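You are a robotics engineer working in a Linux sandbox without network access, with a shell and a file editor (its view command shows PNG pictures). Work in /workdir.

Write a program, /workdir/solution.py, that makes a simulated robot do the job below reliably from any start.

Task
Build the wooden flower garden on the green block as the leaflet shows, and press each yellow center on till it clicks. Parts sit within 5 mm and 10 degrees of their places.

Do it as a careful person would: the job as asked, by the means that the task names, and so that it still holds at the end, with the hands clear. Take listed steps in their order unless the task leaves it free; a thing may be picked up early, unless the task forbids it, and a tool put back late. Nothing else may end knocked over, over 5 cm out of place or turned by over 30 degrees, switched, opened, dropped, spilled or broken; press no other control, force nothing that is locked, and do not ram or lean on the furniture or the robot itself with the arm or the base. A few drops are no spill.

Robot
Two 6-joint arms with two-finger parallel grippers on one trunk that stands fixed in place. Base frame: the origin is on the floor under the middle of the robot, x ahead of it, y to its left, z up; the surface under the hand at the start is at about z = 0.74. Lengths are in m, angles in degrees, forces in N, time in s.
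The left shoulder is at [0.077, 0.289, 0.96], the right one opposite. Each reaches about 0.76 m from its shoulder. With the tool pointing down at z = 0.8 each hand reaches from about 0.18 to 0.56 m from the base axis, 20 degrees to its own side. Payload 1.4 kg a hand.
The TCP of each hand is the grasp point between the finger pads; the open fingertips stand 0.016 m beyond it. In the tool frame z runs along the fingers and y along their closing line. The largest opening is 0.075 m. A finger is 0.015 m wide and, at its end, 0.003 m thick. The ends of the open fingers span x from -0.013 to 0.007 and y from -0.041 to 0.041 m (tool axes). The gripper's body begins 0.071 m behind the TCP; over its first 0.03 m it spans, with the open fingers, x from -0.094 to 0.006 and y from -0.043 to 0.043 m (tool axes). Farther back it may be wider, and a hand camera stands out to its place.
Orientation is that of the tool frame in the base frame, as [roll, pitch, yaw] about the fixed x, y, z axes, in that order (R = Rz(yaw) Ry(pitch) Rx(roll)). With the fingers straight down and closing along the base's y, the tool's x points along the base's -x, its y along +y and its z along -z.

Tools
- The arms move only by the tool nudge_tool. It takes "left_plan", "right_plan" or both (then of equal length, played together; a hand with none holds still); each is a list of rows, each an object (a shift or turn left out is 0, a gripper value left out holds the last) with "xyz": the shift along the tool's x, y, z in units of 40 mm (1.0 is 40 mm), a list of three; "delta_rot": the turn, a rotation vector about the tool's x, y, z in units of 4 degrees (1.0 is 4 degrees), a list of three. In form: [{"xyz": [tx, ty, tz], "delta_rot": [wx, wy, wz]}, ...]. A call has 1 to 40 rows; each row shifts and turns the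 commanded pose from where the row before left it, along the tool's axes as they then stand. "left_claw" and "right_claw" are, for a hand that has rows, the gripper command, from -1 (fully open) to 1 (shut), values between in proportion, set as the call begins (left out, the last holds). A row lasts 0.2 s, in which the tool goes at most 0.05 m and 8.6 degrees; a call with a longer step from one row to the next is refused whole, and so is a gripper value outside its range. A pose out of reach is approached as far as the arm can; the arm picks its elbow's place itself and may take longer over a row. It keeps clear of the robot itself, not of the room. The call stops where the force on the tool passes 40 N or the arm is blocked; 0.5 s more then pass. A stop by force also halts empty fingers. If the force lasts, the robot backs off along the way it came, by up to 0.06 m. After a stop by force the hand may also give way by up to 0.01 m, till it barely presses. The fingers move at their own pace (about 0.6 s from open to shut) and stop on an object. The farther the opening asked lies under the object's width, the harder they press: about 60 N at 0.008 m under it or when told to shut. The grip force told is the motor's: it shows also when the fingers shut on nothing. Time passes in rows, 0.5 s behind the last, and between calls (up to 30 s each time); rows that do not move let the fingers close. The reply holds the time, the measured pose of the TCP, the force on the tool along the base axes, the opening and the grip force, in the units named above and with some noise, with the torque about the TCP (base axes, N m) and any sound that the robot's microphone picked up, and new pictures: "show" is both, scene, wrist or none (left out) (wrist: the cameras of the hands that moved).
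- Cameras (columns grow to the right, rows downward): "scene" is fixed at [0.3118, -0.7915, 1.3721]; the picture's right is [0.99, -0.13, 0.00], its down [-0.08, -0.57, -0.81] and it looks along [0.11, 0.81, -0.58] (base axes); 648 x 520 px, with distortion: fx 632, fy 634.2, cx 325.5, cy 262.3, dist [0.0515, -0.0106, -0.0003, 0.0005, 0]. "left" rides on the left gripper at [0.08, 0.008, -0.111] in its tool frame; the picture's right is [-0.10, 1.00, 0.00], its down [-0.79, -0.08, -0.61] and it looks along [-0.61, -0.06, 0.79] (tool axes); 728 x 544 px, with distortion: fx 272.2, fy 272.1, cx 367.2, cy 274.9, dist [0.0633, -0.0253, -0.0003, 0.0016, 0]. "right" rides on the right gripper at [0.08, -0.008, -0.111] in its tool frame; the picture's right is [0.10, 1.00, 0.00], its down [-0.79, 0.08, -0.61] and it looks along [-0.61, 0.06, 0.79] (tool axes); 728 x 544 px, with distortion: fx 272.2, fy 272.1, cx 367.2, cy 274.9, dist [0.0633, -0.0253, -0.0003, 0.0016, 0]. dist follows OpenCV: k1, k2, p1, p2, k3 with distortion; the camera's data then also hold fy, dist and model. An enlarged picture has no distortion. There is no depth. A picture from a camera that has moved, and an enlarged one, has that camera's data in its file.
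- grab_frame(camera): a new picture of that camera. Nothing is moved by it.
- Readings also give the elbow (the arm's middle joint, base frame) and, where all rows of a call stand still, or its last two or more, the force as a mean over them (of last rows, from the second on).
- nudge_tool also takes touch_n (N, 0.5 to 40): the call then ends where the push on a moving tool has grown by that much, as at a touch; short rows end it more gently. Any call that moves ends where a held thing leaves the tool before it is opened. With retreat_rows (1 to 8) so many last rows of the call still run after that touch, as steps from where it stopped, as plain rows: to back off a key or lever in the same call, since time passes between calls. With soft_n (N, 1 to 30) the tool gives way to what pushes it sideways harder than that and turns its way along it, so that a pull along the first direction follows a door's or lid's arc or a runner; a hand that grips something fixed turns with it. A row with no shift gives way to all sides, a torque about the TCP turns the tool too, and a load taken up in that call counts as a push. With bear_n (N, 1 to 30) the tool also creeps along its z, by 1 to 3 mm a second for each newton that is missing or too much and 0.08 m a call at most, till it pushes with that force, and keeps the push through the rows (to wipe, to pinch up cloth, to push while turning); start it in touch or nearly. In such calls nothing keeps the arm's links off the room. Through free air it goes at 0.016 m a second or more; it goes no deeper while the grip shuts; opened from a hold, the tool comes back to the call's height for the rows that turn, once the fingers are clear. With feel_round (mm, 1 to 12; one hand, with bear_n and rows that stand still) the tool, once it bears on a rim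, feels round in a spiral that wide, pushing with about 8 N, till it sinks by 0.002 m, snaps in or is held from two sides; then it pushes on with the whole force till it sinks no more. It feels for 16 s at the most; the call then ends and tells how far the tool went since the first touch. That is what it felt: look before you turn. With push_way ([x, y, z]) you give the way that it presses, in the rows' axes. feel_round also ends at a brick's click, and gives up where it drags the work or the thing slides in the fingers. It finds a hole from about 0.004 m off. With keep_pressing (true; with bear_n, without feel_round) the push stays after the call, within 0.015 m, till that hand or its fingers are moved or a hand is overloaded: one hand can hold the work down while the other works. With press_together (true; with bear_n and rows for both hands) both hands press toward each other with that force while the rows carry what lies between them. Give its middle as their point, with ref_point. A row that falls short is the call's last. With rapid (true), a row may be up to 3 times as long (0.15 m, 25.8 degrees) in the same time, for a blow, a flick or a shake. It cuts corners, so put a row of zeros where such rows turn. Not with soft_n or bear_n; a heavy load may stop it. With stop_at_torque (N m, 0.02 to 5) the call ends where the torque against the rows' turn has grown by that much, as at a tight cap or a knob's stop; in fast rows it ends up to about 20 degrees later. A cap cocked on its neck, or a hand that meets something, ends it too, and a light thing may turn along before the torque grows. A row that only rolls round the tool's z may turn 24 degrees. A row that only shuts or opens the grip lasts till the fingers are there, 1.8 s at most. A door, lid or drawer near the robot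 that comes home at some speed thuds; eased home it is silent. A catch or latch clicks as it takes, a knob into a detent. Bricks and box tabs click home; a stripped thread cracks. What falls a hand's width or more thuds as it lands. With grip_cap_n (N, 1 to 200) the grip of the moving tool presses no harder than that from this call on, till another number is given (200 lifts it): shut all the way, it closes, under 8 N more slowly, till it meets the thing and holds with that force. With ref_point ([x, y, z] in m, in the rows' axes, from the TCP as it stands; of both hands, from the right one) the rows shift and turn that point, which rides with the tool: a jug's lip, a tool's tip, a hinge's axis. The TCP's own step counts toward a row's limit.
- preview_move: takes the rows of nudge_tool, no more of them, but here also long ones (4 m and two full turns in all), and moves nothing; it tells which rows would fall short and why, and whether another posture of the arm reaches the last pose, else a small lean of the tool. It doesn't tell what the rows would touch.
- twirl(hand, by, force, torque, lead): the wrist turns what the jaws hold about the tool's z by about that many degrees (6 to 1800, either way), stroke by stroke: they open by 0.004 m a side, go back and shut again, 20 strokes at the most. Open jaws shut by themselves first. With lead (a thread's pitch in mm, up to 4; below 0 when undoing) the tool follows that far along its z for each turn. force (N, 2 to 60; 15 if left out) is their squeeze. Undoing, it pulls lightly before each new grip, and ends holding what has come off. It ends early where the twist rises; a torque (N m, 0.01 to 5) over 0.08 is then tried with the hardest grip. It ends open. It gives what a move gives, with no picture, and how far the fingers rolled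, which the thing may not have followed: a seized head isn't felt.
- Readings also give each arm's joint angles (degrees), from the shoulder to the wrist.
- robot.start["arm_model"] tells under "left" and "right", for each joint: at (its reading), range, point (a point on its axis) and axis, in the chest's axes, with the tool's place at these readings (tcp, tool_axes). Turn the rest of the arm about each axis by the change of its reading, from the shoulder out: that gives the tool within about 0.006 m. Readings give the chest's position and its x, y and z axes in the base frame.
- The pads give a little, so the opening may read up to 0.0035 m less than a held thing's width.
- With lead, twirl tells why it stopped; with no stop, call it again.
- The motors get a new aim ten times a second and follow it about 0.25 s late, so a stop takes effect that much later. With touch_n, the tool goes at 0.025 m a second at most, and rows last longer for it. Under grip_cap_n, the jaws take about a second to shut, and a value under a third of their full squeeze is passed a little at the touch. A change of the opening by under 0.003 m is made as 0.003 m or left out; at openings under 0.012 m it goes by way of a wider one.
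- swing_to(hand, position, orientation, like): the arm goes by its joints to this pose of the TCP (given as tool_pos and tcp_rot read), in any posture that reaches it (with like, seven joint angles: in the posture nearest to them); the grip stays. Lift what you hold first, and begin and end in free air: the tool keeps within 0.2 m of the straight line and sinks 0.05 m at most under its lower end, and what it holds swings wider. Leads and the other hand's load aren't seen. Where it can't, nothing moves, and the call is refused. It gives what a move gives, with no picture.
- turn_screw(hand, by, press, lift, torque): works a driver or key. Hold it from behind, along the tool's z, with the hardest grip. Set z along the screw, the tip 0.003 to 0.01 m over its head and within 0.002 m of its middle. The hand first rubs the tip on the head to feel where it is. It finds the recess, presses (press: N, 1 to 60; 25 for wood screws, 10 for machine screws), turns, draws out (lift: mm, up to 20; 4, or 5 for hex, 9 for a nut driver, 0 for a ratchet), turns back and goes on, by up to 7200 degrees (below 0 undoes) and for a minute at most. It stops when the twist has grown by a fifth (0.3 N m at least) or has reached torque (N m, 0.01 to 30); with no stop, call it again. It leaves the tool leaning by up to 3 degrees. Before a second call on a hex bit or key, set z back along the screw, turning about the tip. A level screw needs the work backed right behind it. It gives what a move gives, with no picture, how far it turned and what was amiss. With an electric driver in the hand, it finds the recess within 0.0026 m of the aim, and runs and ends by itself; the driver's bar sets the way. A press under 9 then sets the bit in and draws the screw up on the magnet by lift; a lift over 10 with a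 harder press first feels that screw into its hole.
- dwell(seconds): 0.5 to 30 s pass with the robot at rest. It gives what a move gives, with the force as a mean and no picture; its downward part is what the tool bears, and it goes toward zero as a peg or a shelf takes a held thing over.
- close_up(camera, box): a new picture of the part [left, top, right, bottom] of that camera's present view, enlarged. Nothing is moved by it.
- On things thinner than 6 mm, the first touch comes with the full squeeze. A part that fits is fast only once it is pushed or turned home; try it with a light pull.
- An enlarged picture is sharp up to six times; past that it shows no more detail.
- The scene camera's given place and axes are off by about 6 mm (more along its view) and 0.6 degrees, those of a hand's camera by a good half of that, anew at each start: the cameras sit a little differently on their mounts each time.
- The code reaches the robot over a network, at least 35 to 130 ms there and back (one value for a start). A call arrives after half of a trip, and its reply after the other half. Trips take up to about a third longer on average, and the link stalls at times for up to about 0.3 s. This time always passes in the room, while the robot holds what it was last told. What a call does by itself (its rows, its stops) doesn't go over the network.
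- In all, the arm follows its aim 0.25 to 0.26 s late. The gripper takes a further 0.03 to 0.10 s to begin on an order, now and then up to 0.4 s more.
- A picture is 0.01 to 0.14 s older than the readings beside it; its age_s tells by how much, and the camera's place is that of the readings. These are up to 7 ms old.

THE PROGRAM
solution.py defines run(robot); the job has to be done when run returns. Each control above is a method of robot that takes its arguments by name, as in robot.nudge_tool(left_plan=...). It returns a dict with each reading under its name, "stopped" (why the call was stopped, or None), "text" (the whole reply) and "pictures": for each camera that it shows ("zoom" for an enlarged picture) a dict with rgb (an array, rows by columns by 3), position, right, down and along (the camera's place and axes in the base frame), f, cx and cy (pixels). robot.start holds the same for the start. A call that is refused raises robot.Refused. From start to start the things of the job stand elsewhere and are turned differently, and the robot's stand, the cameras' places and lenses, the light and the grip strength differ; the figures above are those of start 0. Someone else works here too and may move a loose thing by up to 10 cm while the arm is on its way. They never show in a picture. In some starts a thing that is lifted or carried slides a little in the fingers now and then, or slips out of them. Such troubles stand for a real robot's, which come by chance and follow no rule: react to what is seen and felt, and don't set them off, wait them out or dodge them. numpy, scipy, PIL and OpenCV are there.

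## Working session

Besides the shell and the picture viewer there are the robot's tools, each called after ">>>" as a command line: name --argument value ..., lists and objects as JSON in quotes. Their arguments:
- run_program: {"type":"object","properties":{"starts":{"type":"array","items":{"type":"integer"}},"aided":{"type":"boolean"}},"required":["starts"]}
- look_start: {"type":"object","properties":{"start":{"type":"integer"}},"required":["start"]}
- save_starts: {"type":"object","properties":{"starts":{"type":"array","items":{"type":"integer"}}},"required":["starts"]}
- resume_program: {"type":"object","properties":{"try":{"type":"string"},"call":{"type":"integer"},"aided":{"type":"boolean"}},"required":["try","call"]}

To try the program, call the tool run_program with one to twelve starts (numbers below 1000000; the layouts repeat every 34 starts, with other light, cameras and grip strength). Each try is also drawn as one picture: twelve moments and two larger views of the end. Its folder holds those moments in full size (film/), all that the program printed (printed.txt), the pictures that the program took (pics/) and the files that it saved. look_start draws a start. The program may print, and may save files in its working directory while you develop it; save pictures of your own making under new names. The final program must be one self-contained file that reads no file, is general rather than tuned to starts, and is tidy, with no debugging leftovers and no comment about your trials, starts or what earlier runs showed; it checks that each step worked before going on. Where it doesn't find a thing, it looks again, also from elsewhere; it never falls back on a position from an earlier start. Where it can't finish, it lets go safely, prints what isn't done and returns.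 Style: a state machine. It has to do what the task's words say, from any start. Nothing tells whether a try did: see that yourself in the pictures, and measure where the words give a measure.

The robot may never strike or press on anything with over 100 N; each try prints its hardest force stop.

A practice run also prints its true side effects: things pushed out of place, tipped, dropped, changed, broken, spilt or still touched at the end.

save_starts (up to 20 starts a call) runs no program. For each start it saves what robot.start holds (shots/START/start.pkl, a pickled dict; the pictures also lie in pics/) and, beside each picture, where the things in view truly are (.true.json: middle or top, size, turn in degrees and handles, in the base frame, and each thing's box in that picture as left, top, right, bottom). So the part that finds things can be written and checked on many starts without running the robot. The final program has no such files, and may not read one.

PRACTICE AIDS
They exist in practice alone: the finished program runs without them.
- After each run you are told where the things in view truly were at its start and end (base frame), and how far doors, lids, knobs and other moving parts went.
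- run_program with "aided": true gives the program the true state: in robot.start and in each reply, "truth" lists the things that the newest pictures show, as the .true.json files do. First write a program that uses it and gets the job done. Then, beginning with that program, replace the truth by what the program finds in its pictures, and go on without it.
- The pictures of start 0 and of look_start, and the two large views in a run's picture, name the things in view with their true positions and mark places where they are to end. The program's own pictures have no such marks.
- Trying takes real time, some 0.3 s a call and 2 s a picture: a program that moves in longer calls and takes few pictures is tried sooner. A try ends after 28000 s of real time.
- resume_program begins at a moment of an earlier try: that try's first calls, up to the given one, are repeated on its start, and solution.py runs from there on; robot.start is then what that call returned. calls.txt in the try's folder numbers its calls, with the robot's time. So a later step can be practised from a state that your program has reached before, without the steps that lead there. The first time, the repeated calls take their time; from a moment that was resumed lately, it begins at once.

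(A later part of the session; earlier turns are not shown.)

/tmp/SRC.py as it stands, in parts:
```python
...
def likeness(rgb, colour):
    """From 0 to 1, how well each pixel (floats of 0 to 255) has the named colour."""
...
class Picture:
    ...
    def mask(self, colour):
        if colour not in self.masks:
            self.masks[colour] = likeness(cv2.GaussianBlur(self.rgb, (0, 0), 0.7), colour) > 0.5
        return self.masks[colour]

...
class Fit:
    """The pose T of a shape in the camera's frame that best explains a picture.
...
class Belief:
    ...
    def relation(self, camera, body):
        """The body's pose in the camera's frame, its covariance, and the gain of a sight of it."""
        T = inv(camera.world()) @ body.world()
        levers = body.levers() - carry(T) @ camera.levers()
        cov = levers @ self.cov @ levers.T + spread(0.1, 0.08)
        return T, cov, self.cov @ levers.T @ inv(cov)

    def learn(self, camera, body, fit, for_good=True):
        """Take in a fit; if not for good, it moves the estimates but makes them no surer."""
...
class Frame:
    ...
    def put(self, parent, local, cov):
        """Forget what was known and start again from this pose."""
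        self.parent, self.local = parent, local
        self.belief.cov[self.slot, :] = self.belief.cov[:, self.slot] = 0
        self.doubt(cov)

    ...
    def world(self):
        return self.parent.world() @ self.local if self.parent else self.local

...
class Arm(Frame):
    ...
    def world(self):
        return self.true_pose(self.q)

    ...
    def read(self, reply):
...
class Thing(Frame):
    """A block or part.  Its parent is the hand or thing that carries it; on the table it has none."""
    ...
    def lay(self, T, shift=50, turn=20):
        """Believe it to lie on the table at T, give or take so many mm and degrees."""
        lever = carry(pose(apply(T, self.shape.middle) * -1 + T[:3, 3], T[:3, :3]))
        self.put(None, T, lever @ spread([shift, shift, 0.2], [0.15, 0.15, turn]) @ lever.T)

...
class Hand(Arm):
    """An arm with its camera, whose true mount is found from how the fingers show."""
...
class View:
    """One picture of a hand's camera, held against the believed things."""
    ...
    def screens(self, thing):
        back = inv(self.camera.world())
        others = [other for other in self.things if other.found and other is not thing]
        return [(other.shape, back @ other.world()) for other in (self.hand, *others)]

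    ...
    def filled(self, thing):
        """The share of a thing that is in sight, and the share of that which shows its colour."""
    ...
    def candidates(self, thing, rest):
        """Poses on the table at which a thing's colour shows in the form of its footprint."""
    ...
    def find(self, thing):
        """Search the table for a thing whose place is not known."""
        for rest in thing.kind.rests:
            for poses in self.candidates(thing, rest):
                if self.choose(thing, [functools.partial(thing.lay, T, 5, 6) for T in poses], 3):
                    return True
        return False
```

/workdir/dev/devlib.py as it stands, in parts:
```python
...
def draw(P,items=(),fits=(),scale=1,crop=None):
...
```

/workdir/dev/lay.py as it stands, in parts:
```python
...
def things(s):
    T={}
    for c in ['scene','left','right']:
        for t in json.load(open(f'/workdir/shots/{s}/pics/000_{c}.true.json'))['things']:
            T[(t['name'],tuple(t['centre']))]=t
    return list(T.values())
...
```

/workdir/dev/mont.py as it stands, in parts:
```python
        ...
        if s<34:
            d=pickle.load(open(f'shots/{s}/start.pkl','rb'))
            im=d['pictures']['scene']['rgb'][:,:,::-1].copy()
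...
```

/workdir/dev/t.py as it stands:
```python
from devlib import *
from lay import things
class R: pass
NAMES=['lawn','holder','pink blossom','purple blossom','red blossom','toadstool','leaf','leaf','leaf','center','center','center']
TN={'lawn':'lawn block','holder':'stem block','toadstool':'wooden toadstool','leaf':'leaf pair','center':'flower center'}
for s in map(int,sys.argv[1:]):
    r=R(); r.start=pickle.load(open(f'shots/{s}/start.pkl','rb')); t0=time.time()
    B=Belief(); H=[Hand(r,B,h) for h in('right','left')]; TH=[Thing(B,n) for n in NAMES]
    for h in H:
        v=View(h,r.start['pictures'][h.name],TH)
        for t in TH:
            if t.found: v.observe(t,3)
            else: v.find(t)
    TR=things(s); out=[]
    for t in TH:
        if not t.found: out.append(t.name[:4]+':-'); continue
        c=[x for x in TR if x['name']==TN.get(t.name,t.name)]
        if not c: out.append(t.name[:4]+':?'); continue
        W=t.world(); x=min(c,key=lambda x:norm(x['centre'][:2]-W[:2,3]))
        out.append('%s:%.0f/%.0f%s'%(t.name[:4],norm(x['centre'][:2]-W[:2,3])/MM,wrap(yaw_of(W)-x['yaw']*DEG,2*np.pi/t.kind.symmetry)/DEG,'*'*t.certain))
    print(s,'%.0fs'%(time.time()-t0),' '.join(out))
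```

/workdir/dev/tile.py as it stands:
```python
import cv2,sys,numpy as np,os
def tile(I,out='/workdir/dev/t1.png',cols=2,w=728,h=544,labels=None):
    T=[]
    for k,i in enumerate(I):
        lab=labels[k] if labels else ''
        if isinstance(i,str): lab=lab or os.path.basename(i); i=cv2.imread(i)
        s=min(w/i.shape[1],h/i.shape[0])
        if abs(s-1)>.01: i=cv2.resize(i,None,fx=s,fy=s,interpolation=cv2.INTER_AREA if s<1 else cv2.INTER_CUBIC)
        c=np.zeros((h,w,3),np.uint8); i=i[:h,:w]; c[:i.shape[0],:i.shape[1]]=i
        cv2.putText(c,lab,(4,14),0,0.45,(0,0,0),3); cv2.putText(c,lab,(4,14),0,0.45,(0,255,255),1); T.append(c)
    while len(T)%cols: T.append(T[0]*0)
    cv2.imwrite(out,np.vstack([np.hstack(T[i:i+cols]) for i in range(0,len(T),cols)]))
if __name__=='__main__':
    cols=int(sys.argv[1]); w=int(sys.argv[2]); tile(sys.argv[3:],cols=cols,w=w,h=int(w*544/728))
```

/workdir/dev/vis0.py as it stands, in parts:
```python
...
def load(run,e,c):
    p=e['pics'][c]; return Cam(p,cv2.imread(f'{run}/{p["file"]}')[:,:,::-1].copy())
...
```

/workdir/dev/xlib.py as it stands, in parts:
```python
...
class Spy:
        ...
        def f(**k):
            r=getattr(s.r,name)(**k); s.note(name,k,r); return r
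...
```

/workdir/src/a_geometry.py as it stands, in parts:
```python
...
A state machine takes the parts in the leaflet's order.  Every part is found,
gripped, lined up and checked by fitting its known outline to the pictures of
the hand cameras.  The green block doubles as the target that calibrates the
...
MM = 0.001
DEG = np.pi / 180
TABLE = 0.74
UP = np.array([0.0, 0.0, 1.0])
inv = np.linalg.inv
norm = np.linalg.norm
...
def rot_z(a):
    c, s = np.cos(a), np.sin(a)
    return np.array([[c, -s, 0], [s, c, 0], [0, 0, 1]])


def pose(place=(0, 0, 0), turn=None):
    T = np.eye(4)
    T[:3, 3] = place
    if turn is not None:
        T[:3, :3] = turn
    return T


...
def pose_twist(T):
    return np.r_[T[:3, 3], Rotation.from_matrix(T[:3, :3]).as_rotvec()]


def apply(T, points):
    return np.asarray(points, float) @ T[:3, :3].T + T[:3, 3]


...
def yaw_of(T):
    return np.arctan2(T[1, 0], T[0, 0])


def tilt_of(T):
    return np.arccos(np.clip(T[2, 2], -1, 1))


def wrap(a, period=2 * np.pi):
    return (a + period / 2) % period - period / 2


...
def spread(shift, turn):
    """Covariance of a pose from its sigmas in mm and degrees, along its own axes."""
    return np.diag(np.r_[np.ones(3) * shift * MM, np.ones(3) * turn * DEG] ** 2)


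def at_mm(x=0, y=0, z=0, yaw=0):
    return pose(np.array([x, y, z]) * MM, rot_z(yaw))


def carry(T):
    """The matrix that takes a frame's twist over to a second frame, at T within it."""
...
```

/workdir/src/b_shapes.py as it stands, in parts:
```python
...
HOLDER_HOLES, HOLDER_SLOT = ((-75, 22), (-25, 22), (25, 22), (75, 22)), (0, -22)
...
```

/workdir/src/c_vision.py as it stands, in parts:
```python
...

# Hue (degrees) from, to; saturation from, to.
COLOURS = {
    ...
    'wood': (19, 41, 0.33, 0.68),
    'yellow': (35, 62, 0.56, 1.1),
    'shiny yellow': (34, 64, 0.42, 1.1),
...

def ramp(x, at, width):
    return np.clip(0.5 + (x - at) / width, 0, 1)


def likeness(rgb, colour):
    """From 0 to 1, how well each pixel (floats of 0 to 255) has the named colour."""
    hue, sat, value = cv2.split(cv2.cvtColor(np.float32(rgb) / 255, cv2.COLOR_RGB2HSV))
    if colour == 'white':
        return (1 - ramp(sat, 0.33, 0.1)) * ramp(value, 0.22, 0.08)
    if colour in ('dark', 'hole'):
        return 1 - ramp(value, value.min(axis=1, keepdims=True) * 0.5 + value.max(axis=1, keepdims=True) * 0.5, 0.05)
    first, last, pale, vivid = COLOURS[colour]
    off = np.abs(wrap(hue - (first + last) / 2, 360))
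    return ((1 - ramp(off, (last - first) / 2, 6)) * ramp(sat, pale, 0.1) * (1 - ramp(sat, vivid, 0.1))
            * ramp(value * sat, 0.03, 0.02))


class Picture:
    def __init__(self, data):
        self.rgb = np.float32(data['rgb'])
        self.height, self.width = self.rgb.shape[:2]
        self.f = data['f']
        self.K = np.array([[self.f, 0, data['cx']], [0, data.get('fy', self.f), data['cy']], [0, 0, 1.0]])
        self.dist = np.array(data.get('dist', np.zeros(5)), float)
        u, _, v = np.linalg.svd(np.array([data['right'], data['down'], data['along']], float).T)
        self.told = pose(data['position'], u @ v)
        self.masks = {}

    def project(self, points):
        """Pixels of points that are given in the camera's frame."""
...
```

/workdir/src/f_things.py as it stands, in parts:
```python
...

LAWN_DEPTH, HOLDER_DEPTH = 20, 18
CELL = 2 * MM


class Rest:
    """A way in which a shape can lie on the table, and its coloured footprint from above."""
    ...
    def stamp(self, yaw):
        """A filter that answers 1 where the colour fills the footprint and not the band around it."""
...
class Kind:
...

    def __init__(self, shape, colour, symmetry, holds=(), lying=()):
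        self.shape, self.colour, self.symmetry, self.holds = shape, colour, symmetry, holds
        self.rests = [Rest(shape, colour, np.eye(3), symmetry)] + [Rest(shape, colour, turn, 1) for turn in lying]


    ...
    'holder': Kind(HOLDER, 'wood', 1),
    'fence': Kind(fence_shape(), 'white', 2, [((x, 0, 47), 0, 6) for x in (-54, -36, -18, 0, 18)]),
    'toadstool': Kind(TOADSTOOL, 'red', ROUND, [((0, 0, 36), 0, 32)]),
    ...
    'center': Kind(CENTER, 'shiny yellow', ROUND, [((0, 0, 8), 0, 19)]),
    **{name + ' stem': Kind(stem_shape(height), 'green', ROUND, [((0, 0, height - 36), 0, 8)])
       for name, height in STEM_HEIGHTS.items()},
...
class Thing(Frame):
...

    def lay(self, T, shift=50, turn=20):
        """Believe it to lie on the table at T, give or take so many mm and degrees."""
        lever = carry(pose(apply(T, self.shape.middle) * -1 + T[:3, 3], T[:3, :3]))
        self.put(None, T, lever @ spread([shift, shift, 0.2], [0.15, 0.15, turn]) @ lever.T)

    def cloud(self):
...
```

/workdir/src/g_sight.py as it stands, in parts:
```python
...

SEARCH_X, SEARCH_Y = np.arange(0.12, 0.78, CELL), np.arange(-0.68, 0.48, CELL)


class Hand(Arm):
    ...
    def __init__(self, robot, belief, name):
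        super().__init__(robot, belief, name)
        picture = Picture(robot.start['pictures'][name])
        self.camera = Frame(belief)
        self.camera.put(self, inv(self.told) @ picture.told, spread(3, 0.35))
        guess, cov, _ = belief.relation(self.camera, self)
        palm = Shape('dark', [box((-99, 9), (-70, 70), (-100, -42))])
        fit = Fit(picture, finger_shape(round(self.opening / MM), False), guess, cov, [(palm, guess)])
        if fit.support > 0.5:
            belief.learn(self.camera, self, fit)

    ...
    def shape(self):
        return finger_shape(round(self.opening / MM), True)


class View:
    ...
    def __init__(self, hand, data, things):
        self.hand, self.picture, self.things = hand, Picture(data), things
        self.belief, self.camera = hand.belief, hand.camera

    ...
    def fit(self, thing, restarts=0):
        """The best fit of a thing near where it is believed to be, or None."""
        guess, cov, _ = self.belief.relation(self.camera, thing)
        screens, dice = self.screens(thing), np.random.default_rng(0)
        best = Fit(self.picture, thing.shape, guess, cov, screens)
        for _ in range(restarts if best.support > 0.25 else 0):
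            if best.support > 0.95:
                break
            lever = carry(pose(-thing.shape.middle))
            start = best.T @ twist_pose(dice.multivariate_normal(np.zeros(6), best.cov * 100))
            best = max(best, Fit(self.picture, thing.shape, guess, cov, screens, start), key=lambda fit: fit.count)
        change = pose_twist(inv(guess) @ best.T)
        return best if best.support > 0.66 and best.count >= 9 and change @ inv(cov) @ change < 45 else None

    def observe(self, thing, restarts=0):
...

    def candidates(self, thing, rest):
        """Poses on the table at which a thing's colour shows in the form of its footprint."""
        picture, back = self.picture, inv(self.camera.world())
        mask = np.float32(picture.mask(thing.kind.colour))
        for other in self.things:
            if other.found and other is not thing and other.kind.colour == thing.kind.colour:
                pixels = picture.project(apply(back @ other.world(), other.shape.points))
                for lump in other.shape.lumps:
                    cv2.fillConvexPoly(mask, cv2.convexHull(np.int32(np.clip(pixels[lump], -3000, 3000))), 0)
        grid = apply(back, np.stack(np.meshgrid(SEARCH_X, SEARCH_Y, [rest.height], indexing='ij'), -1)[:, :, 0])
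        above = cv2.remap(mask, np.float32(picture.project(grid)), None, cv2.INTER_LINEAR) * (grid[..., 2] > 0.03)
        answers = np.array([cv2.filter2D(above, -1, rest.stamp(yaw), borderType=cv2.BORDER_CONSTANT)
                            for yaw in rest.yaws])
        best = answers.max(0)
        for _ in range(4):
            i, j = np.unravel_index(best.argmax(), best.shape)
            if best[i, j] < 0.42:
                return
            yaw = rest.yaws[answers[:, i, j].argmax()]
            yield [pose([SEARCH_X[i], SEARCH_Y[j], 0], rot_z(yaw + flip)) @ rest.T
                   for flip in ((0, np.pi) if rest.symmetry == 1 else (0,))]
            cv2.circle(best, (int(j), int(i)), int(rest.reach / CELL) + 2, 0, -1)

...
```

```bash
cd /workdir; sed -i "s/'\*'\*t.certain/'*'*int(t.certain)/" dev/t.py; cp dev/t.py dev/det0.py; export OMP_NUM_THREADS=1; (python3 dev/det0.py $(seq 0 16) > /tmp/a.txt 2>&1 &) ; python3 dev/det0.py $(seq 17 33) > /tmp/b.txt 2>&1; sleep 15; cat /tmp/a.txt /tmp/b.txt
```

```text
0 7s lawn:9/-0* hold:- pink:6/0 purp:9/-0 red :9/-0 toad:9/1 leaf:7/-1* leaf:9/-1* leaf:7/-0 cent:8/3* cent:8/0 cent:7/-1*
1 7s lawn:3/-2* hold:2/-2* pink:5/-2* purp:10/-1* red :6/-1* toad:3/2* leaf:7/-1* leaf:10/-2 leaf:- cent:4/-7* cent:4/-3* cent:8/6*
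2 7s lawn:8/-2* hold:11/-2* pink:9/-2* purp:16/-2* red :14/-3* toad:15/5 leaf:10/-2* leaf:18/-2 leaf:- cent:13/-4 cent:10/4* cent:13/3*
3 6s lawn:6/2* hold:- pink:14/2* purp:11/1* red :5/1 toad:3/-2* leaf:8/2 leaf:16/2 leaf:1/2* cent:3/-7* cent:8/2 cent:13/0*
4 5s lawn:6/-0* hold:? pink:7/-0* purp:6/-0* red :5/-0* toad:5/1* leaf:8/1* leaf:6/-0* leaf:5/-0* cent:6/1* cent:5/-6* cent:5/2
5 8s lawn:50/9 hold:- pink:90/8 purp:27/-1 red :- toad:- leaf:63/8 leaf:82/-2 leaf:27/-5 cent:62/1 cent:24/-1 cent:24/-3
6 7s lawn:8/2* hold:- pink:23/2* purp:15/2* red :13/2* toad:10/-7 leaf:15/2* leaf:17/3* leaf:20/2 cent:19/-2* cent:16/-3 cent:23/-7*
7 6s lawn:28/-4* hold:? pink:36/-4* purp:40/-4* red :42/-4* toad:42/-6* leaf:24/-3* leaf:31/-4* leaf:37/-4 cent:25/-6 cent:- cent:-
8 8s lawn:30/-4* hold:- pink:35/-4* purp:39/-4 red :38/-3 toad:44/7 leaf:21/19* leaf:34/-4 leaf:- cent:41/7* cent:24/2 cent:31/-5
9 7s lawn:23/-2* hold:31/-3* pink:31/-3* purp:33/-2* red :24/-3* toad:- leaf:25/-3* leaf:32/-2* leaf:- cent:17/6* cent:29/4 cent:17/-1
10 7s lawn:31/-4* hold:- pink:- purp:48/-4* red :49/-4* toad:39/-1 leaf:39/-4 leaf:32/-3 leaf:35/-4 cent:43/7* cent:41/2 cent:-
11 6s lawn:9/-3* hold:14/-4* pink:32/-4 purp:28/-3* red :16/-4* toad:23/3 leaf:19/-4* leaf:22/-5 leaf:20/-4 cent:21/-1* cent:1/1 cent:-
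12 5s lawn:29/1* hold:? pink:33/1 purp:29/1* red :26/1* toad:23/-6 leaf:31/1* leaf:29/1* leaf:32/1* cent:25/5 cent:- cent:-
13 6s lawn:25/-4* hold:- pink:37/-4* purp:42/-5 red :44/-4 toad:- leaf:44/-6* leaf:27/-5* leaf:- cent:24/5 cent:40/-5 cent:-
14 6s lawn:7/-2* hold:5/-2* pink:17/-1* purp:14/-2* red :5/-1* toad:5/-0 leaf:15/-2* leaf:16/-2 leaf:- cent:11/4* cent:12/1* cent:12/-4
15 7s lawn:31/-1* hold:- pink:28/-1 purp:31/-2* red :31/-2* toad:36/7 leaf:29/-1* leaf:35/-2 leaf:27/-2 cent:32/-4* cent:32/6* cent:22/-0
16 7s lawn:21/0* hold:- pink:19/-0* purp:20/0* red :23/-1 toad:- leaf:19/0 leaf:22/-0 leaf:- cent:19/-7 cent:18/2 cent:19/1
17 6s lawn:27/-3* hold:30/-3* pink:34/-3* purp:- red :- toad:31/-0 leaf:31/-2* leaf:32/-2* leaf:36/-3 cent:34/-4* cent:40/4* cent:37/3
18 6s lawn:11/0* hold:11/1* pink:9/-0* purp:10/-0* red :10/0 toad:9/-7 leaf:9/-0* leaf:11/1* leaf:- cent:12/-5* cent:12/-5* cent:10/6
19 6s lawn:14/-1* hold:? pink:15/-2* purp:16/-1* red :17/-1* toad:18/6 leaf:13/-1* leaf:18/-1* leaf:13/-1 cent:10/3 cent:18/0 cent:13/4
20 7s lawn:25/-2 hold:? pink:19/-3* purp:14/-2 red :- toad:30/5 leaf:16/-3* leaf:29/-2* leaf:27/-2 cent:20/-6* cent:22/-1* cent:-
21 6s lawn:6/-2* hold:? pink:9/-2 purp:8/-2* red :12/-2 toad:13/-2 leaf:12/-2 leaf:5/-2* leaf:2/-2* cent:6/-7* cent:6/-2 cent:7/0*
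22 6s lawn:8/2* hold:13/1 pink:4/2* purp:3/1* red :11/1* toad:- leaf:11/1 leaf:7/1* leaf:4/2* cent:3/-6* cent:7/-1 cent:1/-6*
23 6s lawn:6/1 hold:? pink:16/0 purp:16/0* red :539/-3 toad:- leaf:12/1* leaf:13/0 leaf:- cent:6/-7 cent:11/5* cent:14/-6*
24 6s lawn:5/1* hold:- pink:15/2* purp:11/2* red :8/2* toad:5/7 leaf:11/2* leaf:6/2* leaf:10/1* cent:4/3* cent:16/7 cent:12/6
25 5s lawn:4/1 hold:? pink:10/1* purp:10/2* red :3/1 toad:5/3 leaf:4/1 leaf:5/3* leaf:14/1 cent:7/-6* cent:9/-3* cent:6/2
26 8s lawn:21/2* hold:- pink:28/1 purp:22/2* red :24/1* toad:- leaf:24/1* leaf:15/-1 leaf:29/2 cent:25/-5 cent:29/-3 cent:-
27 6s lawn:5/-1* hold:3/-0 pink:6/0 purp:4/-1 red :5/-0* toad:4/7 leaf:5/-0* leaf:3/-1* leaf:5/-0* cent:5/5* cent:7/-1 cent:5/3
28 7s lawn:5/-3* hold:7/-3* pink:14/-3* purp:8/-3 red :6/-2* toad:10/-4* leaf:11/-2* leaf:15/-2* leaf:19/-2* cent:2/4* cent:15/-1* cent:18/2
29 7s lawn:32/0 hold:- pink:- purp:16/1 red :10/1 toad:- leaf:32/2 leaf:31/1 leaf:19/1 cent:31/-3 cent:13/-7 cent:14/7
30 6s lawn:12/-0* hold:- pink:9/-0* purp:10/-1* red :- toad:11/-5* leaf:8/-0* leaf:9/-0* leaf:11/-0* cent:10/4* cent:8/2 cent:-
31 5s lawn:8/-1* hold:- pink:6/-1 purp:6/-0 red :7/-0* toad:9/7 leaf:8/-0* leaf:7/0 leaf:6/-1 cent:6/-2* cent:4/3 cent:5/7
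32 7s lawn:9/1* hold:6/1* pink:12/0* purp:11/1* red :9/1* toad:8/0* leaf:7/0 leaf:11/1* leaf:- cent:6/-3* cent:10/5* cent:9/4*
33 7s lawn:11/4* hold:- pink:26/3* purp:18/3* red :9/4* toad:12/7 leaf:18/3* leaf:23/3* leaf:12/3 cent:17/-3* cent:14/6 cent:-
```

```bash
cd /workdir; cat > dev/t.py <<'E'
from devlib import *
class R: pass
ims=[]
for s in (0,3,24,30,31,33):
    r=R(); r.start=pickle.load(open(f'shots/{s}/start.pkl','rb')); t0=time.time()
    B=Belief(); h=Hand(r,B,'right'); TH=[Thing(B,n) for n in ('lawn','holder')]
    v=View(h,r.start['pictures'][h.name],TH); v.find(TH[0]); t=TH[1]; fits=[]
    for poses in v.candidates(t,t.kind.rests[0]):
        for T in poses:
            t.lay(T,5,6); g,c,_=B.relation(h.camera,t); f=Fit(v.picture,t.shape,g,c,v.screens(t)); fits.append(f); print(s,T[:2,3],f.support,f.count,v.filled(t))
    im=draw(v.picture,fits=fits[:1]); m=v.picture.mask('wood'); im2=np.uint8(v.picture.rgb[:,:,::-1]*(.3+.7*m[...,None]))
    ims+=[im[:380,:400],im2[:380,:400]]
tile(ims,cols=4,w=400,h=380)
E
rm -f dev/t1.png; python3 dev/t.py
```

```text
0 [ 0.68  0.24] 0.0 0 (0.0, 0.0)
0 [ 0.68  0.24] 0.0 0 (0.0, 0.0)
0 [ 0.32 -0.43] 0.323943661971831 23 (np.float64(0.9583333333333334), np.float64(0.9304347826086956))
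0 [ 0.32 -0.43] 0.2676056338028169 19 (np.float64(0.9333333333333333), np.float64(0.9285714285714286))
0 [ 0.73  0.38] 0.37037037037037035 10 (np.float64(0.5), np.float64(0.8333333333333334))
0 [ 0.73  0.38] 0.25 4 (np.float64(0.525), np.float64(0.6507936507936508))
0 [ 0.55  0.42] 0.14545454545454545 8 (np.float64(1.0), np.float64(0.7416666666666667))
0 [ 0.55  0.42] 0.15789473684210525 9 (np.float64(1.0), np.float64(0.6833333333333333))
3 [ 0.37 -0.50] 0.27419354838709675 17 (np.float64(1.0), np.float64(0.9083333333333333))
3 [ 0.37 -0.50] 0.2753623188405797 19 (np.float64(1.0), np.float64(0.8583333333333333))
3 [ 0.28 -0.32] 0.7168141592920354 81 (np.float64(0.975), np.float64(0.5555555555555556))
3 [ 0.28 -0.32] 0.7962962962962963 86 (np.float64(0.975), np.float64(0.4700854700854701))
24 [ 0.36 -0.57] 0.04477611940298507 3 (np.float64(0.9833333333333333), np.float64(0.9745762711864406))
24 [ 0.36 -0.57] 0.2028985507246377 14 (np.float64(0.9916666666666667), np.float64(0.957983193277311))
24 [ 0.39 -0.38] 0.8828828828828829 98 (np.float64(0.975), np.float64(0.5213675213675214))
24 [ 0.39 -0.38] 0.8613861386138614 87 (np.float64(0.975), np.float64(0.47863247863247865))
30 [ 0.34 -0.45] 0.24615384615384617 16 (np.float64(1.0), np.float64(0.725))
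30 [ 0.34 -0.45] 0.13725490196078433 7 (np.float64(1.0), np.float64(0.7833333333333333))
30 [ 0.34 -0.31] 0.8308823529411765 113 (np.float64(1.0), np.float64(0.5083333333333333))
30 [ 0.34 -0.31] 0.7851851851851852 106 (np.float64(1.0), np.float64(0.43333333333333335))
31 [ 0.59 -0.49] 0.43333333333333335 13 (np.float64(0.5666666666666667), np.float64(0.8970588235294118))
31 [ 0.59 -0.49] 0.5714285714285714 16 (np.float64(0.575), np.float64(0.8840579710144928))
31 [ 0.30 -0.34] 0.5849056603773585 93 (np.float64(1.0), np.float64(0.825))
31 [ 0.30 -0.34] 0.5220125786163522 83 (np.float64(1.0), np.float64(0.7916666666666666))
31 [ 0.28 -0.60] 0.16363636363636364 18 (np.float64(1.0), np.float64(0.9833333333333333))
31 [ 0.28 -0.60] 0.17117117117117117 19 (np.float64(1.0), np.float64(0.9833333333333333))
31 [ 0.22 -0.50] 0.1485148514851485 15 (np.float64(0.9416666666666667), np.float64(0.8053097345132744))
31 [ 0.22 -0.50] 0.1276595744680851 12 (np.float64(0.9333333333333333), np.float64(0.8125))
33 [ 0.37 -0.45] 0.1780821917808219 13 (np.float64(1.0), np.float64(0.925))
33 [ 0.37 -0.45] 0.16176470588235295 11 (np.float64(1.0), np.float64(0.9416666666666667))
33 [ 0.46 -0.31] 0.34408602150537637 32 (np.float64(1.0), np.float64(0.7166666666666667))
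33 [ 0.46 -0.31] 0.24444444444444444 22 (np.float64(1.0), np.float64(0.6833333333333333))
```

View /workdir/dev/t1.png

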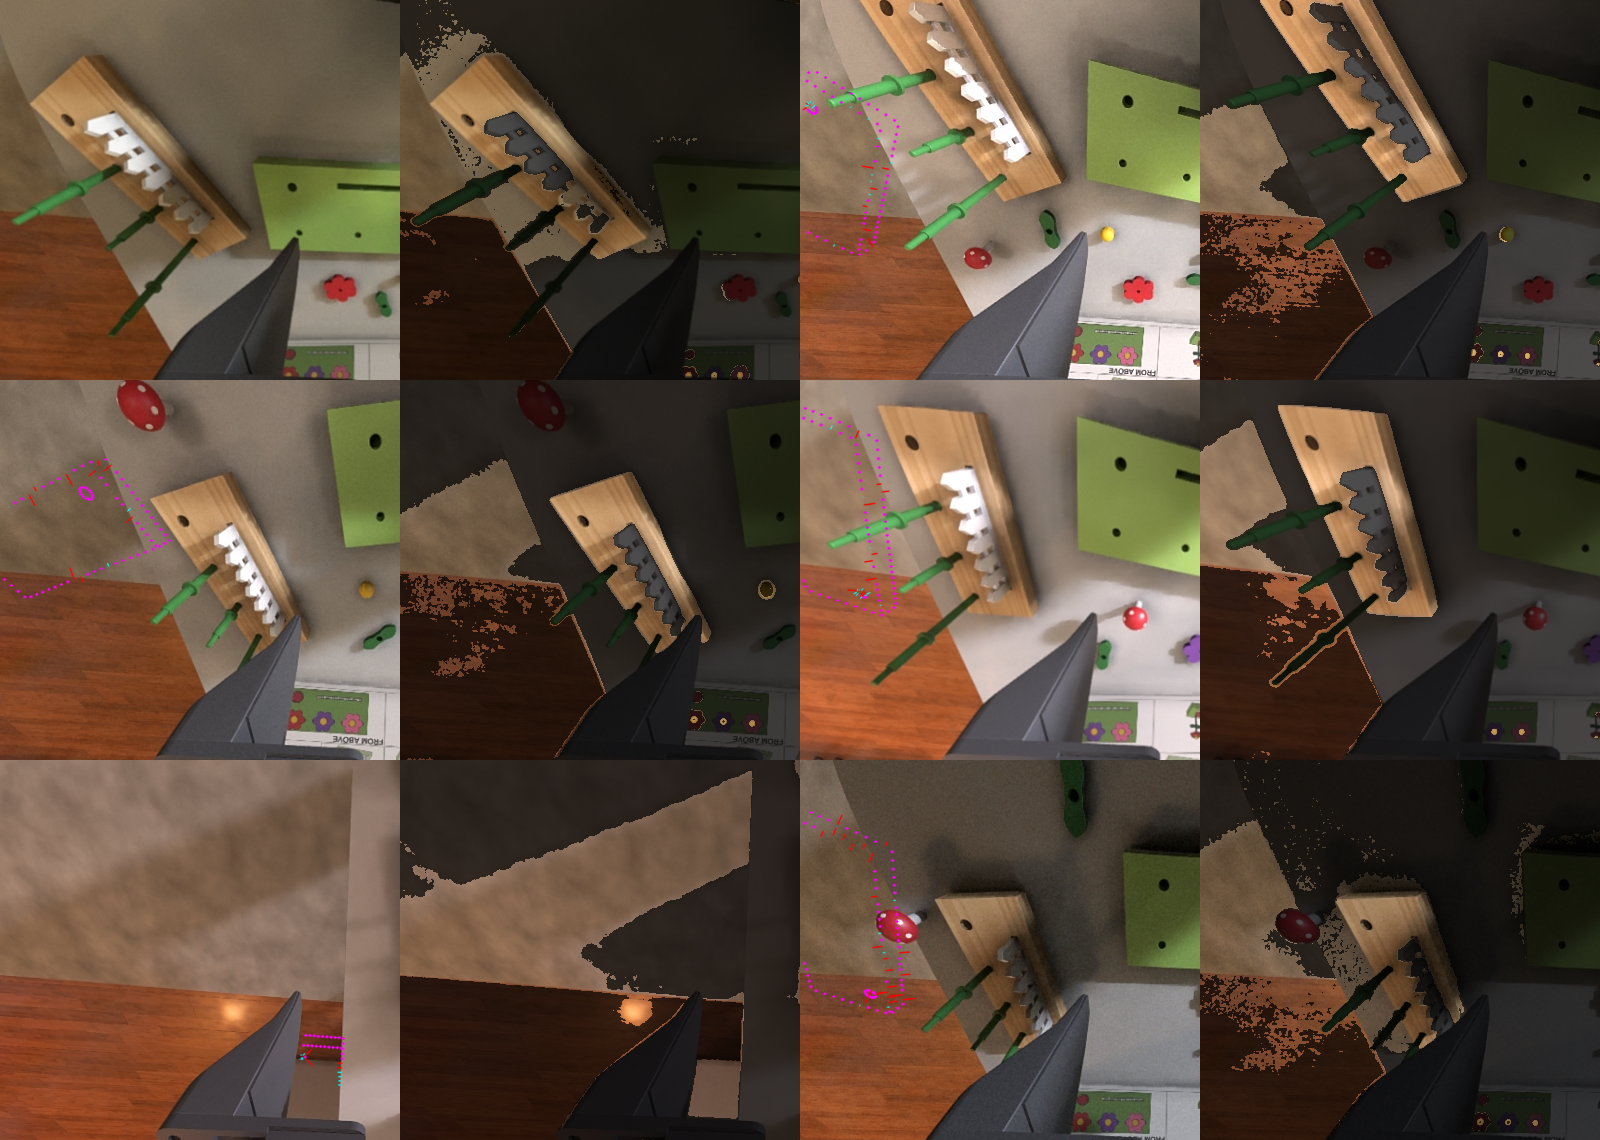

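```bash
cd /workdir; cat > dev/t.py <<'E'
from devlib import *
import collections
S=collections.defaultdict(list); G=[]
for s in range(34):
    st=pickle.load(open(f'shots/{s}/start.pkl','rb'))
    for c in('left','right'):
        rgb=np.float32(st['pictures'][c]['rgb']); top=rgb[:300,150:-150].reshape(-1,3)
        sat=1-top.min(1)/(top.max(1)+1); v=top.mean(1)
        m=(sat<.4)&(v>50); m&=v>np.percentile(v[m],60); w=np.median(top[m],0); w/=w.mean(); G.append(w)
        for t in json.load(open(f'shots/{s}/pics/000_{c}.true.json'))['things']:
            if 'box' not in t: continue
            col={'law':'lawn','pin':'pink','pur':'purple','red':'red','lea':'green','flo':'shiny yellow','ste':'wood','woo':'red','lon':'green'}.get(t['name'][:3])
            if not col: continue
            l,tt,r,b=t['box']; l,tt=max(l-5,0),max(tt-5,0); crop=rgb[tt:b+5,l:r+5]
            if crop.size<300: continue
            mk=cv2.erode(np.uint8(likeness(crop/w,col)>.3),np.ones((3,3)))>0
            if mk.sum()<15: S[t['name']+' MISS'].append([s]*6); continue
            S[t['name']].append(np.concatenate([np.median(cv2.cvtColor(np.float32(crop/k/255),cv2.COLOR_RGB2HSV)[mk],0) for k in(1,w)]))
G=np.array(G); print(G.mean(0),G.std(0),G.min(0),G.max(0))
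for k,v in S.items():
    v=np.array(v)
    if 'MISS' in k: print(k,v[:,0]); continue
    v[:,[0,3]]=wrap(v[:,[0,3]]-30,360)+30
    print('%-17s'%k,len(v),' | '.join('%.2f..%.2f'%tuple(np.percentile(v[:,i],[1,99])) for i in range(5)))
E
python3 dev/t.py
```

```text
[ 1.05  1.00  0.95] [ 0.05  0.01  0.06] [ 0.97  0.97  0.82] [ 1.18  1.03  1.03]
lawn block        67 65.11..87.60 | 0.42..0.58 | 0.23..0.80 | 71.83..89.94 | 0.42..0.53
leaf pair         177 102.38..130.96 | 0.31..0.54 | 0.17..0.53 | 102.68..145.19 | 0.32..0.54
long stem MISS [  0   8  14  18  20  21  22  31]
purple blossom    63 -91.55..-53.61 | 0.38..0.54 | 0.27..0.77 | -102.58..-69.57 | 0.40..0.58
red blossom       60 -4.62..5.10 | 0.68..0.77 | 0.37..0.90 | -7.46..5.33 | 0.66..0.75
wooden toadstool  47 -5.28..3.83 | 0.69..0.77 | 0.36..0.95 | -6.60..3.68 | 0.66..0.75
flower center     166 37.45..52.13 | 0.64..0.85 | 0.30..1.00 | 39.18..53.25 | 0.63..0.84
stem block        41 26.63..34.24 | 0.39..0.59 | 0.32..0.71 | 29.72..33.97 | 0.37..0.52
pink blossom      61 -36.77..-8.49 | 0.37..0.59 | 0.33..1.00 | -47.83..-14.73 | 0.35..0.53
long stem         52 94.58..129.15 | 0.41..0.58 | 0.17..0.67 | 101.31..137.76 | 0.42..0.55
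leaf pair MISS [  1  23  32  33]
flower center MISS [  2  11  17  30]
wooden toadstool MISS [  6  13  14  15  20  26]
purple blossom MISS [ 17]
lawn block MISS [ 25]
stem block MISS [ 31]
```

```bash
cd /workdir; python3 - <<'E'
p='src/c_vision.py'; s=open(p).read()
a=s.index("# Hue (degrees)"); b=s.index("def ramp")
s=s[:a]+'''# Hue (degrees) from, to; saturation from, to; and how gradually the saturation counts.
COLOURS = {
    'purple': (-125, -58, 0.26, 1.1, 0.1),
    'pink': (-58, -10, 0.20, 0.64, 0.1),
    'red': (-12, 14, 0.52, 1.1, 0.1),
    'wood': (20, 43, 0.33, 0.72, 0.3),
    'yellow': (34, 64, 0.44, 1.1, 0.15),
    'lawn': (58, 96, 0.30, 1.1, 0.1),
    'green': (95, 165, 0.22, 1.1, 0.1),
}


'''+s[b:]
s=s.replace("first, last, pale, vivid = COLOURS[colour]","first, last, pale, vivid, soft = COLOURS[colour]").replace("ramp(sat, pale, 0.1)","ramp(sat, pale, soft)")
s=s.replace("(1 - ramp(sat, 0.33, 0.1)) * ramp(value, 0.22, 0.08)","(1 - ramp(sat, 0.3, 0.25)) * ramp(value, 0.2, 0.08)")
s=s.replace('''class Picture:
    def __init__(self, data):
        self.rgb = np.float32(data['rgb'])
''','''def colour_cast(rgb):
    """A camera's tint, judged by the bright greyish pixels of the table ahead of the fingers."""
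    rows, columns = rgb.shape[:2]
    pixels = np.float32(rgb[:rows * 5 // 9, columns // 5:-columns // 5]).reshape(-1, 3) + 1
    greys = pixels[pixels.min(1) > 0.6 * pixels.max(1)]
    if len(greys) < 500:
        return np.ones(3)
    tint = np.median(greys[greys.mean(1) >= np.percentile(greys.mean(1), 65)], 0)
    return tint / tint.mean()


class Picture:
    def __init__(self, data, cast=1.0):
        self.rgb = np.float32(data['rgb'] / cast)
''')
open(p,'w').write(s)
p='src/b_shapes.py'; s=open(p).read()
s=s.replace("'shiny yellow'","'yellow'")
open(p,'w').write(s)
p='src/f_things.py'; s=open(p).read()
s=s.replace("'shiny yellow'","'yellow'")
s=s.replace('''    def lay(self, T, shift=50, turn=20):
        """Believe it to lie on the table at T, give or take so many mm and degrees."""
        lever = carry(pose(apply(T, self.shape.middle) * -1 + T[:3, 3], T[:3, :3]))
        self.put(None, T, lever @ spread([shift, shift, 0.2], [0.15, 0.15, turn]) @ lever.T)
''','''    def lay(self, T, shift=5, turn=6, tilt=0.15):
        """Believe it to rest at T, give or take so many mm and degrees."""
        lever = carry(pose(T[:3, 3] - apply(T, self.shape.middle), T[:3, :3]))
        self.put(None, T, lever @ spread([shift, shift, 0.3], [tilt, tilt, turn]) @ lever.T)
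''')
open(p,'w').write(s)
p='src/g_sight.py'; s=open(p).read()
s=s.replace('''        picture = Picture(robot.start['pictures'][name])
''','''        self.cast = colour_cast(robot.start['pictures'][name]['rgb'])
        picture = Picture(robot.start['pictures'][name], self.cast)
''').replace("hand, Picture(data), things","hand, Picture(data, hand.cast), things").replace("            lever = carry(pose(-thing.shape.middle))\n","")
a=s.index("    def candidates")
s=s[:a]+'''    def from_above(self, thing, heights):
        """Where a thing's colour shows, and no known thing accounts for it, on levels over the table."""
        picture, back = self.picture, inv(self.camera.world())
        mask = np.float32(picture.mask(thing.kind.colour))
        for other in self.things:
            if other.found and other is not thing and other.kind.colour == thing.kind.colour:
                pixels = picture.project(apply(back @ other.world(), other.shape.points))
                for lump in other.shape.lumps:
                    cv2.fillConvexPoly(mask, cv2.convexHull(np.int32(np.clip(pixels[lump], -3000, 3000))), 0)
        for height in heights:
            grid = apply(back, SEARCH_GRID + height * UP)
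            yield cv2.remap(mask, np.float32(picture.project(grid)), None, cv2.INTER_LINEAR) * (grid[..., 2] > 0.03)

    def lying(self, thing):
        """Guesses for a thing on the table: where its colour has the form of its footprint."""
        for rest in thing.kind.rests:
            above, = self.from_above(thing, [rest.height])
            answers = np.array([cv2.filter2D(above, -1, rest.stamp(yaw), borderType=cv2.BORDER_CONSTANT)
                                for yaw in rest.yaws])
            for cell in peaks(answers.max(0), 0.42, rest.reach):
                yaw = rest.yaws[answers[:, cell[0], cell[1]].argmax()]
                yield [(pose(SEARCH_GRID[cell], rot_z(yaw + flip)) @ rest.T,)
                       for flip in ((0, np.pi) if rest.symmetry == 1 else (0,))]

    def standing(self, stem):
        """Guesses for a stem in the holder: where its colour stands in a column of its height."""
        foot = HOLDER_TOP - HOLDER_DEPTH * MM
        top = foot + stem.shape.points[:, 2].max()
        *levels, over, under = self.from_above(stem, [*np.linspace(HOLDER_TOP + 0.008, top - 0.006, 8),
                                                      top + 0.014, HOLDER_TOP - 0.02])
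        column = np.mean([cv2.dilate(level, np.ones((3, 3))) for level in levels], 0)
        for cell in peaks(cv2.blur(column - 0.5 * (over + under), (3, 3)), 0.6, 0.02):
            yield [(pose(SEARCH_GRID[cell] + foot * UP), 4, 1, 2.5)]

    def under_stems(self):
        """Guesses for the holder: all ways in which two standing stems could be in its holes."""
        feet = [thing.world()[:2, 3] for thing in self.things
                if 'stem' in thing.name and thing.found and not thing.parent and tilt_of(thing.world()) < 10 * DEG]
        if len(feet) > 1:
            a, b = max(itertools.combinations(feet, 2), key=lambda pair: norm(pair[0] - pair[1]))
            guesses = []
            for first, second in itertools.permutations(np.array(HOLDER_HOLES) * MM, 2):
                if abs(norm(first - second) - norm(a - b)) < 0.02:
                    turn = rot_z(np.arctan2(*(a - b)[::-1]) - np.arctan2(*(first - second)[::-1]))
                    guesses.append((pose([*(a + b) / 2, HOLDER_TOP], turn) @ pose([*-(first + second) / 2, 0]), 4, 4))
            yield guesses

    def guesses(self, thing):
        if 'stem' in thing.name:
            yield from self.standing(thing)
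        elif thing.name == 'holder':
            yield from self.under_stems()
        elif thing.name == 'fence':
            for holder in self.things:
                if holder.name == 'holder' and holder.found:
                    yield [(holder.world() @ at_mm(*HOLDER_SLOT, -HOLDER_DEPTH), 1.5, 1.5, 1)]
        yield from self.lying(thing)

    def find(self, thing):
        """Search for a thing whose place is not known.  Of rival guesses the best borne out is taken."""
        for rivals in self.guesses(thing):
            fits = []
            for guess in rivals:
                thing.lay(*guess)
                fits.append(self.fit(thing, 3))
            if any(fits):
                best = np.argmax([fit.count * fit.support if fit else 0 for fit in fits])
                thing.lay(*rivals[best])
                self.belief.learn(self.camera, thing, fits[best], for_good=False)
                sight, coloured = self.filled(thing)
                if sight > 0.45 and coloured > (0.35 if thing.name == 'holder' else 0.6) and self.observe(thing):
                    return True
        return False
'''
s=s.replace('''SEARCH_X, SEARCH_Y = np.arange(0.12, 0.78, CELL), np.arange(-0.68, 0.48, CELL)
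''','''SEARCH_GRID = np.stack(np.meshgrid(np.arange(0.14, 0.76, CELL), np.arange(-0.66, 0.46, CELL), 0, indexing='ij'),
                       -1)[:, :, 0]


def peaks(answers, least, apart):
    """The cells of the highest few answers."""
    for _ in range(4):
        row, column = np.unravel_index(answers.argmax(), answers.shape)
        if answers[row, column] < least:
            return
        yield row, column
        cv2.circle(answers, (int(column), int(row)), int(apart / CELL) + 2, 0, -1)
''')
open(p,'w').write(s)
p='src/f_things.py'; s=open(p).read()
s=s.replace("LAWN_DEPTH, HOLDER_DEPTH = 20, 18\n","LAWN_DEPTH, HOLDER_DEPTH = 20, 18\nHOLDER_TOP = TABLE + 24 * MM\n")
s=s.replace("def __init__(self, shape, colour, symmetry, holds=(), lying=()):","def __init__(self, shape, colour, symmetry, holds=(), lying=(), stands=True):")
s=s.replace("self.rests = [Rest(shape, colour, np.eye(3), symmetry)] + [Rest(shape, colour, turn, 1) for turn in lying]","self.rests = [Rest(shape, colour, np.eye(3), symmetry)] * stands\n        self.rests += [Rest(shape, colour, turn, 1) for turn in lying]")
s=s.replace("for x in (-54, -36, -18, 0, 18)]),","for x in (-54, -36, -18, 0, 18)], stands=False),").replace("height - 36), 0, 8)])","height - 36), 0, 8)], stands=False)")
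open(p,'w').write(s)
p='dev/det0.py'; s=open(p).read()
s=s.replace("NAMES=['lawn','holder',","NAMES=['lawn','long stem','middling stem','short stem','holder','fence',").replace("TN={","TN={'fence':'picket fence',")
s=s.replace("    TR=things(s); out=[]","    TR=things(s); out=[]; lw=[x for x in TR if x['name']=='lawn block'][0]; G=pose([*lw['centre'][:2],.766],rot_z(lw['yaw']*DEG))@inv(TH[0].world())")
s=s.replace("W=t.world(); x=","W=G@t.world()@pose(t.shape.middle); x=")
s=s.replace("'%s:%.0f/%.0f%s'%(t.name[:4],","'%s:%.0f/%.0f%s'%(t.name[:3],").replace("wrap(yaw_of(W)-x['yaw']*DEG,2*np.pi/t.kind.symmetry)/DEG","abs(wrap(yaw_of(W)-x['yaw']*DEG,2*np.pi/t.kind.symmetry)/DEG)*(t.kind.symmetry<9)").replace("t.name[:4]","t.name[:3]")
s=s.replace("' '.join(out))","' '.join(out).replace('/0',''))")
open(p,'w').write(s)
E
export OMP_NUM_THREADS=1; python3 dev/det0.py $(seq 0 16) > /tmp/a.txt 2>&1 &  python3 dev/det0.py $(seq 17 33) > /tmp/b.txt 2>&1; wait; cat /tmp/a.txt /tmp/b.txt
```

```text
0 8s law:0* lon:- mid:2 sho:- hol:- fen:- pin:3 pur:1* red:1 toa:2 lea:2/1* lea:1/1* lea:3 cen:1* cen:2* cen:1*
1 8s law:0* lon:- mid:- sho:2 hol:- fen:- pin:1* pur:3* red:2* toa:2* lea:2* lea:3 lea:- cen:1* cen:1* cen:3*
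2 7s law:0* lon:1 mid:1 sho:2 hol:1* fen:0* pin:1* pur:2* red:1/1* toa:1 lea:2* lea:1 lea:- cen:3* cen:2 cen:1
3 6s law:0* lon:4* mid:3 sho:2 hol:3/1* fen:2/1 pin:2* pur:1/1* red:2/1 toa:2* lea:0 lea:3 lea:2* cen:1* cen:1* cen:0
4 6s law:0* lon:1 mid:2 sho:1 hol:? fen:2* pin:3* pur:2* red:1* toa:1* lea:3/1* lea:2* lea:1* cen:1* cen:1* cen:2
5 8s law:- lon:- mid:- sho:53 hol:- fen:- pin:- pur:12/4 red:26/3 toa:- lea:92/6 lea:17/2 lea:- cen:74 cen:8 cen:2
6 5s law:0* lon:1 mid:- sho:2 hol:? fen:1* pin:3* pur:1/1* red:2* toa:2 lea:2* lea:1* lea:2 cen:2 cen:4* cen:2
7 7s law:0 lon:2 mid:107 sho:- hol:- fen:- pin:65/4 pur:75/3 red:76/3 toa:3 lea:57/2 lea:63/2 lea:2/1 cen:2 cen:- cen:-
8 7s law:0 lon:- mid:- sho:- hol:- fen:- pin:2 pur:33/3 red:2/1 toa:1 lea:26/4 lea:2 lea:3 cen:28 cen:4 cen:1
9 7s law:0* lon:- mid:138 sho:31 hol:1/1* fen:- pin:5/1* pur:4* red:2* toa:- lea:3* lea:2 lea:- cen:1* cen:3 cen:2
10 8s law:0 lon:- mid:- sho:2 hol:- fen:- pin:- pur:6* red:6/1* toa:- lea:5 lea:2 lea:4/1 cen:4* cen:2 cen:-
11 5s law:0* lon:3 mid:2 sho:2* hol:1/1* fen:2/1* pin:3 pur:2* red:2/1* toa:3 lea:2* lea:2/1 lea:2/1 cen:2* cen:1 cen:-
12 7s law:0 lon:- mid:84 sho:- hol:? fen:- pin:3 pur:57/2 red:58/1 toa:2 lea:59/2 lea:55/1 lea:57/4 cen:2 cen:- cen:-
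13 10s law:0 lon:- mid:- sho:117 hol:- fen:- pin:4 pur:95/22 red:2 toa:- lea:43/2 lea:51/2 lea:3 cen:4 cen:2 cen:-
14 6s law:0* lon:23 mid:4 sho:3* hol:2* fen:1* pin:2/1* pur:1* red:2/1* toa:3 lea:2* lea:1 lea:- cen:1* cen:1* cen:1
15 8s law:0* lon:1* mid:- sho:2 hol:1* fen:1* pin:2 pur:2* red:2/1* toa:2 lea:1* lea:1 lea:1/1 cen:1* cen:2* cen:4
16 8s law:- lon:- mid:- sho:- hol:- fen:- pin:333/20 pur:402/17 red:310/19 toa:- lea:347/84 lea:465/73 lea:- cen:519 cen:642 cen:582
17 8s law:0 lon:59 mid:- sho:17 hol:2 fen:- pin:0 pur:- red:- toa:41 lea:1 lea:1 lea:43/14 cen:1 cen:1 cen:50
18 8s law:0* lon:- mid:136 sho:2 hol:1* fen:1 pin:5/1* pur:2/1* red:2 toa:1 lea:3/1* lea:2* lea:- cen:1* cen:2* cen:1
19 7s law:0* lon:- mid:140 sho:34 hol:? fen:1 pin:2/1* pur:3* red:1* toa:0 lea:1* lea:1* lea:2 cen:2 cen:1 cen:3
20 10s law:0 lon:- mid:- sho:18 hol:- fen:- pin:0/1 pur:63 red:- toa:- lea:2/1 lea:0 lea:66/1 cen:2 cen:3 cen:64
21 6s law:0* lon:1 mid:4 sho:1 hol:? fen:1/1 pin:2 pur:1* red:2 toa:1 lea:2* lea:0 lea:2* cen:4* cen:4* cen:3*
22 5s law:0* lon:3 mid:3 sho:3 hol:2/1* fen:2 pin:4* pur:3/1* red:3* toa:- lea:4 lea:3* lea:1* cen:2* cen:3 cen:2*
23 7s law:- lon:- mid:- sho:- hol:- fen:- pin:1021/26 pur:872/23 red:- toa:- lea:314/59 lea:181/49 lea:280/63 cen:324 cen:474 cen:514
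24 5s law:0* lon:4 mid:3 sho:4* hol:3/1* fen:2/1* pin:3/1* pur:2* red:1/1* toa:3 lea:1* lea:2* lea:1* cen:1* cen:2 cen:2
25 5s law:0 lon:3 mid:- sho:2 hol:? fen:2 pin:2* pur:3* red:3 toa:4 lea:2 lea:2/2* lea:4 cen:3* cen:3* cen:3
26 9s law:0 lon:5 mid:- sho:- hol:- fen:- pin:5 pur:4/1 red:5/1 toa:- lea:3/1 lea:3/3 lea:3/1 cen:4 cen:- cen:-
27 6s law:0 lon:5 mid:5 sho:5 hol:4* fen:2* pin:3/1 pur:0 red:2* toa:2 lea:2/1* lea:3* lea:2/1* cen:1* cen:3 cen:2
28 6s law:0* lon:- mid:1 sho:2* hol:0* fen:0* pin:1/1* pur:1/1 red:1* toa:1 lea:1* lea:1/1* lea:2/1* cen:1* cen:1* cen:2
29 7s law:0 lon:- mid:- sho:- hol:? fen:- pin:- pur:4 red:4 toa:- lea:70 lea:66/2 lea:2 cen:68 cen:3 cen:2
30 7s law:0* lon:- mid:2 sho:2 hol:1/1* fen:1 pin:2* pur:1* red:- toa:1* lea:3* lea:2* lea:2* cen:1* cen:2 cen:-
31 8s law:0* lon:- mid:- sho:38 hol:- fen:- pin:1 pur:0 red:1* toa:1 lea:1* lea:2 lea:2/1 cen:0* cen:1 cen:2
32 7s law:0* lon:- mid:0 sho:2 hol:1* fen:0* pin:3/1* pur:2* red:2* toa:0* lea:1 lea:1* lea:1/1 cen:1* cen:3* cen:1*
33 9s law:0* lon:- mid:- sho:44 hol:- fen:- pin:3/1* pur:3/1* red:1* toa:2 lea:2/1* lea:2* lea:1 cen:2* cen:2 cen:-
```

```bash
cd /workdir; cat > dev/t.py <<'E'
from devlib import *
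class R: pass
ims=[]
for s in (5,16,23,7):
  for hn in('right','left'):
    r=R(); r.start=pickle.load(open(f'shots/{s}/start.pkl','rb')); t0=time.time()
    B=Belief(); h=Hand(r,B,hn); TH=[Thing(B,n) for n in ('lawn',)]
    v=View(h,r.start['pictures'][h.name],TH); t=TH[0]; fits=[]
    for poses in v.lying(t):
        for T in poses:
            t.lay(*T); g,c,_=B.relation(h.camera,t); f=Fit(v.picture,t.shape,g,c,v.screens(t)); fits.append(f); ch=pose_twist(inv(g)@f.T)
            print(s,hn,h.cast,T[0][:2,3],'%.2f'%f.support,f.count,np.array(v.filled(t)),'chi %.0f'%(ch@inv(c)@ch))
    v.picture.rgb=np.clip(v.picture.rgb,0,255)
    im=draw(v.picture,fits=sorted(fits,key=lambda f:-f.count)[:1]); m=v.picture.mask('lawn'); im2=np.uint8(v.picture.rgb[:,:,::-1]*(.3+.7*m[...,None]))
    c=np.s_[100:400,150:550] if hn=='right' else np.s_[100:400,0:400]
    ims+=[im[c],im2[c]]
tile(ims,cols=4,w=400,h=300)
E
rm -f dev/t1.png; python3 dev/t.py
```

```text
5 left [ 1.02  1.00  0.98] [ 0.42 -0.05] 0.33 19 [ 0.86  0.77] chi 10
5 left [ 1.02  1.00  0.98] [ 0.42 -0.05] 0.44 28 [ 0.85  0.80] chi 25
16 left [ 1.03  0.99  0.98] [ 0.52 -0.13] 0.25 29 [ 0.97  0.89] chi 8
16 left [ 1.03  0.99  0.98] [ 0.52 -0.13] 0.29 29 [ 0.95  0.93] chi 11
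7 left [ 1.04  1.00  0.96] [ 0.40 -0.12] 0.62 116 [ 1.00  1.00] chi 19
7 left [ 1.04  1.00  0.96] [ 0.40 -0.12] 1.00 191 [ 0.98  1.00] chi 21
```

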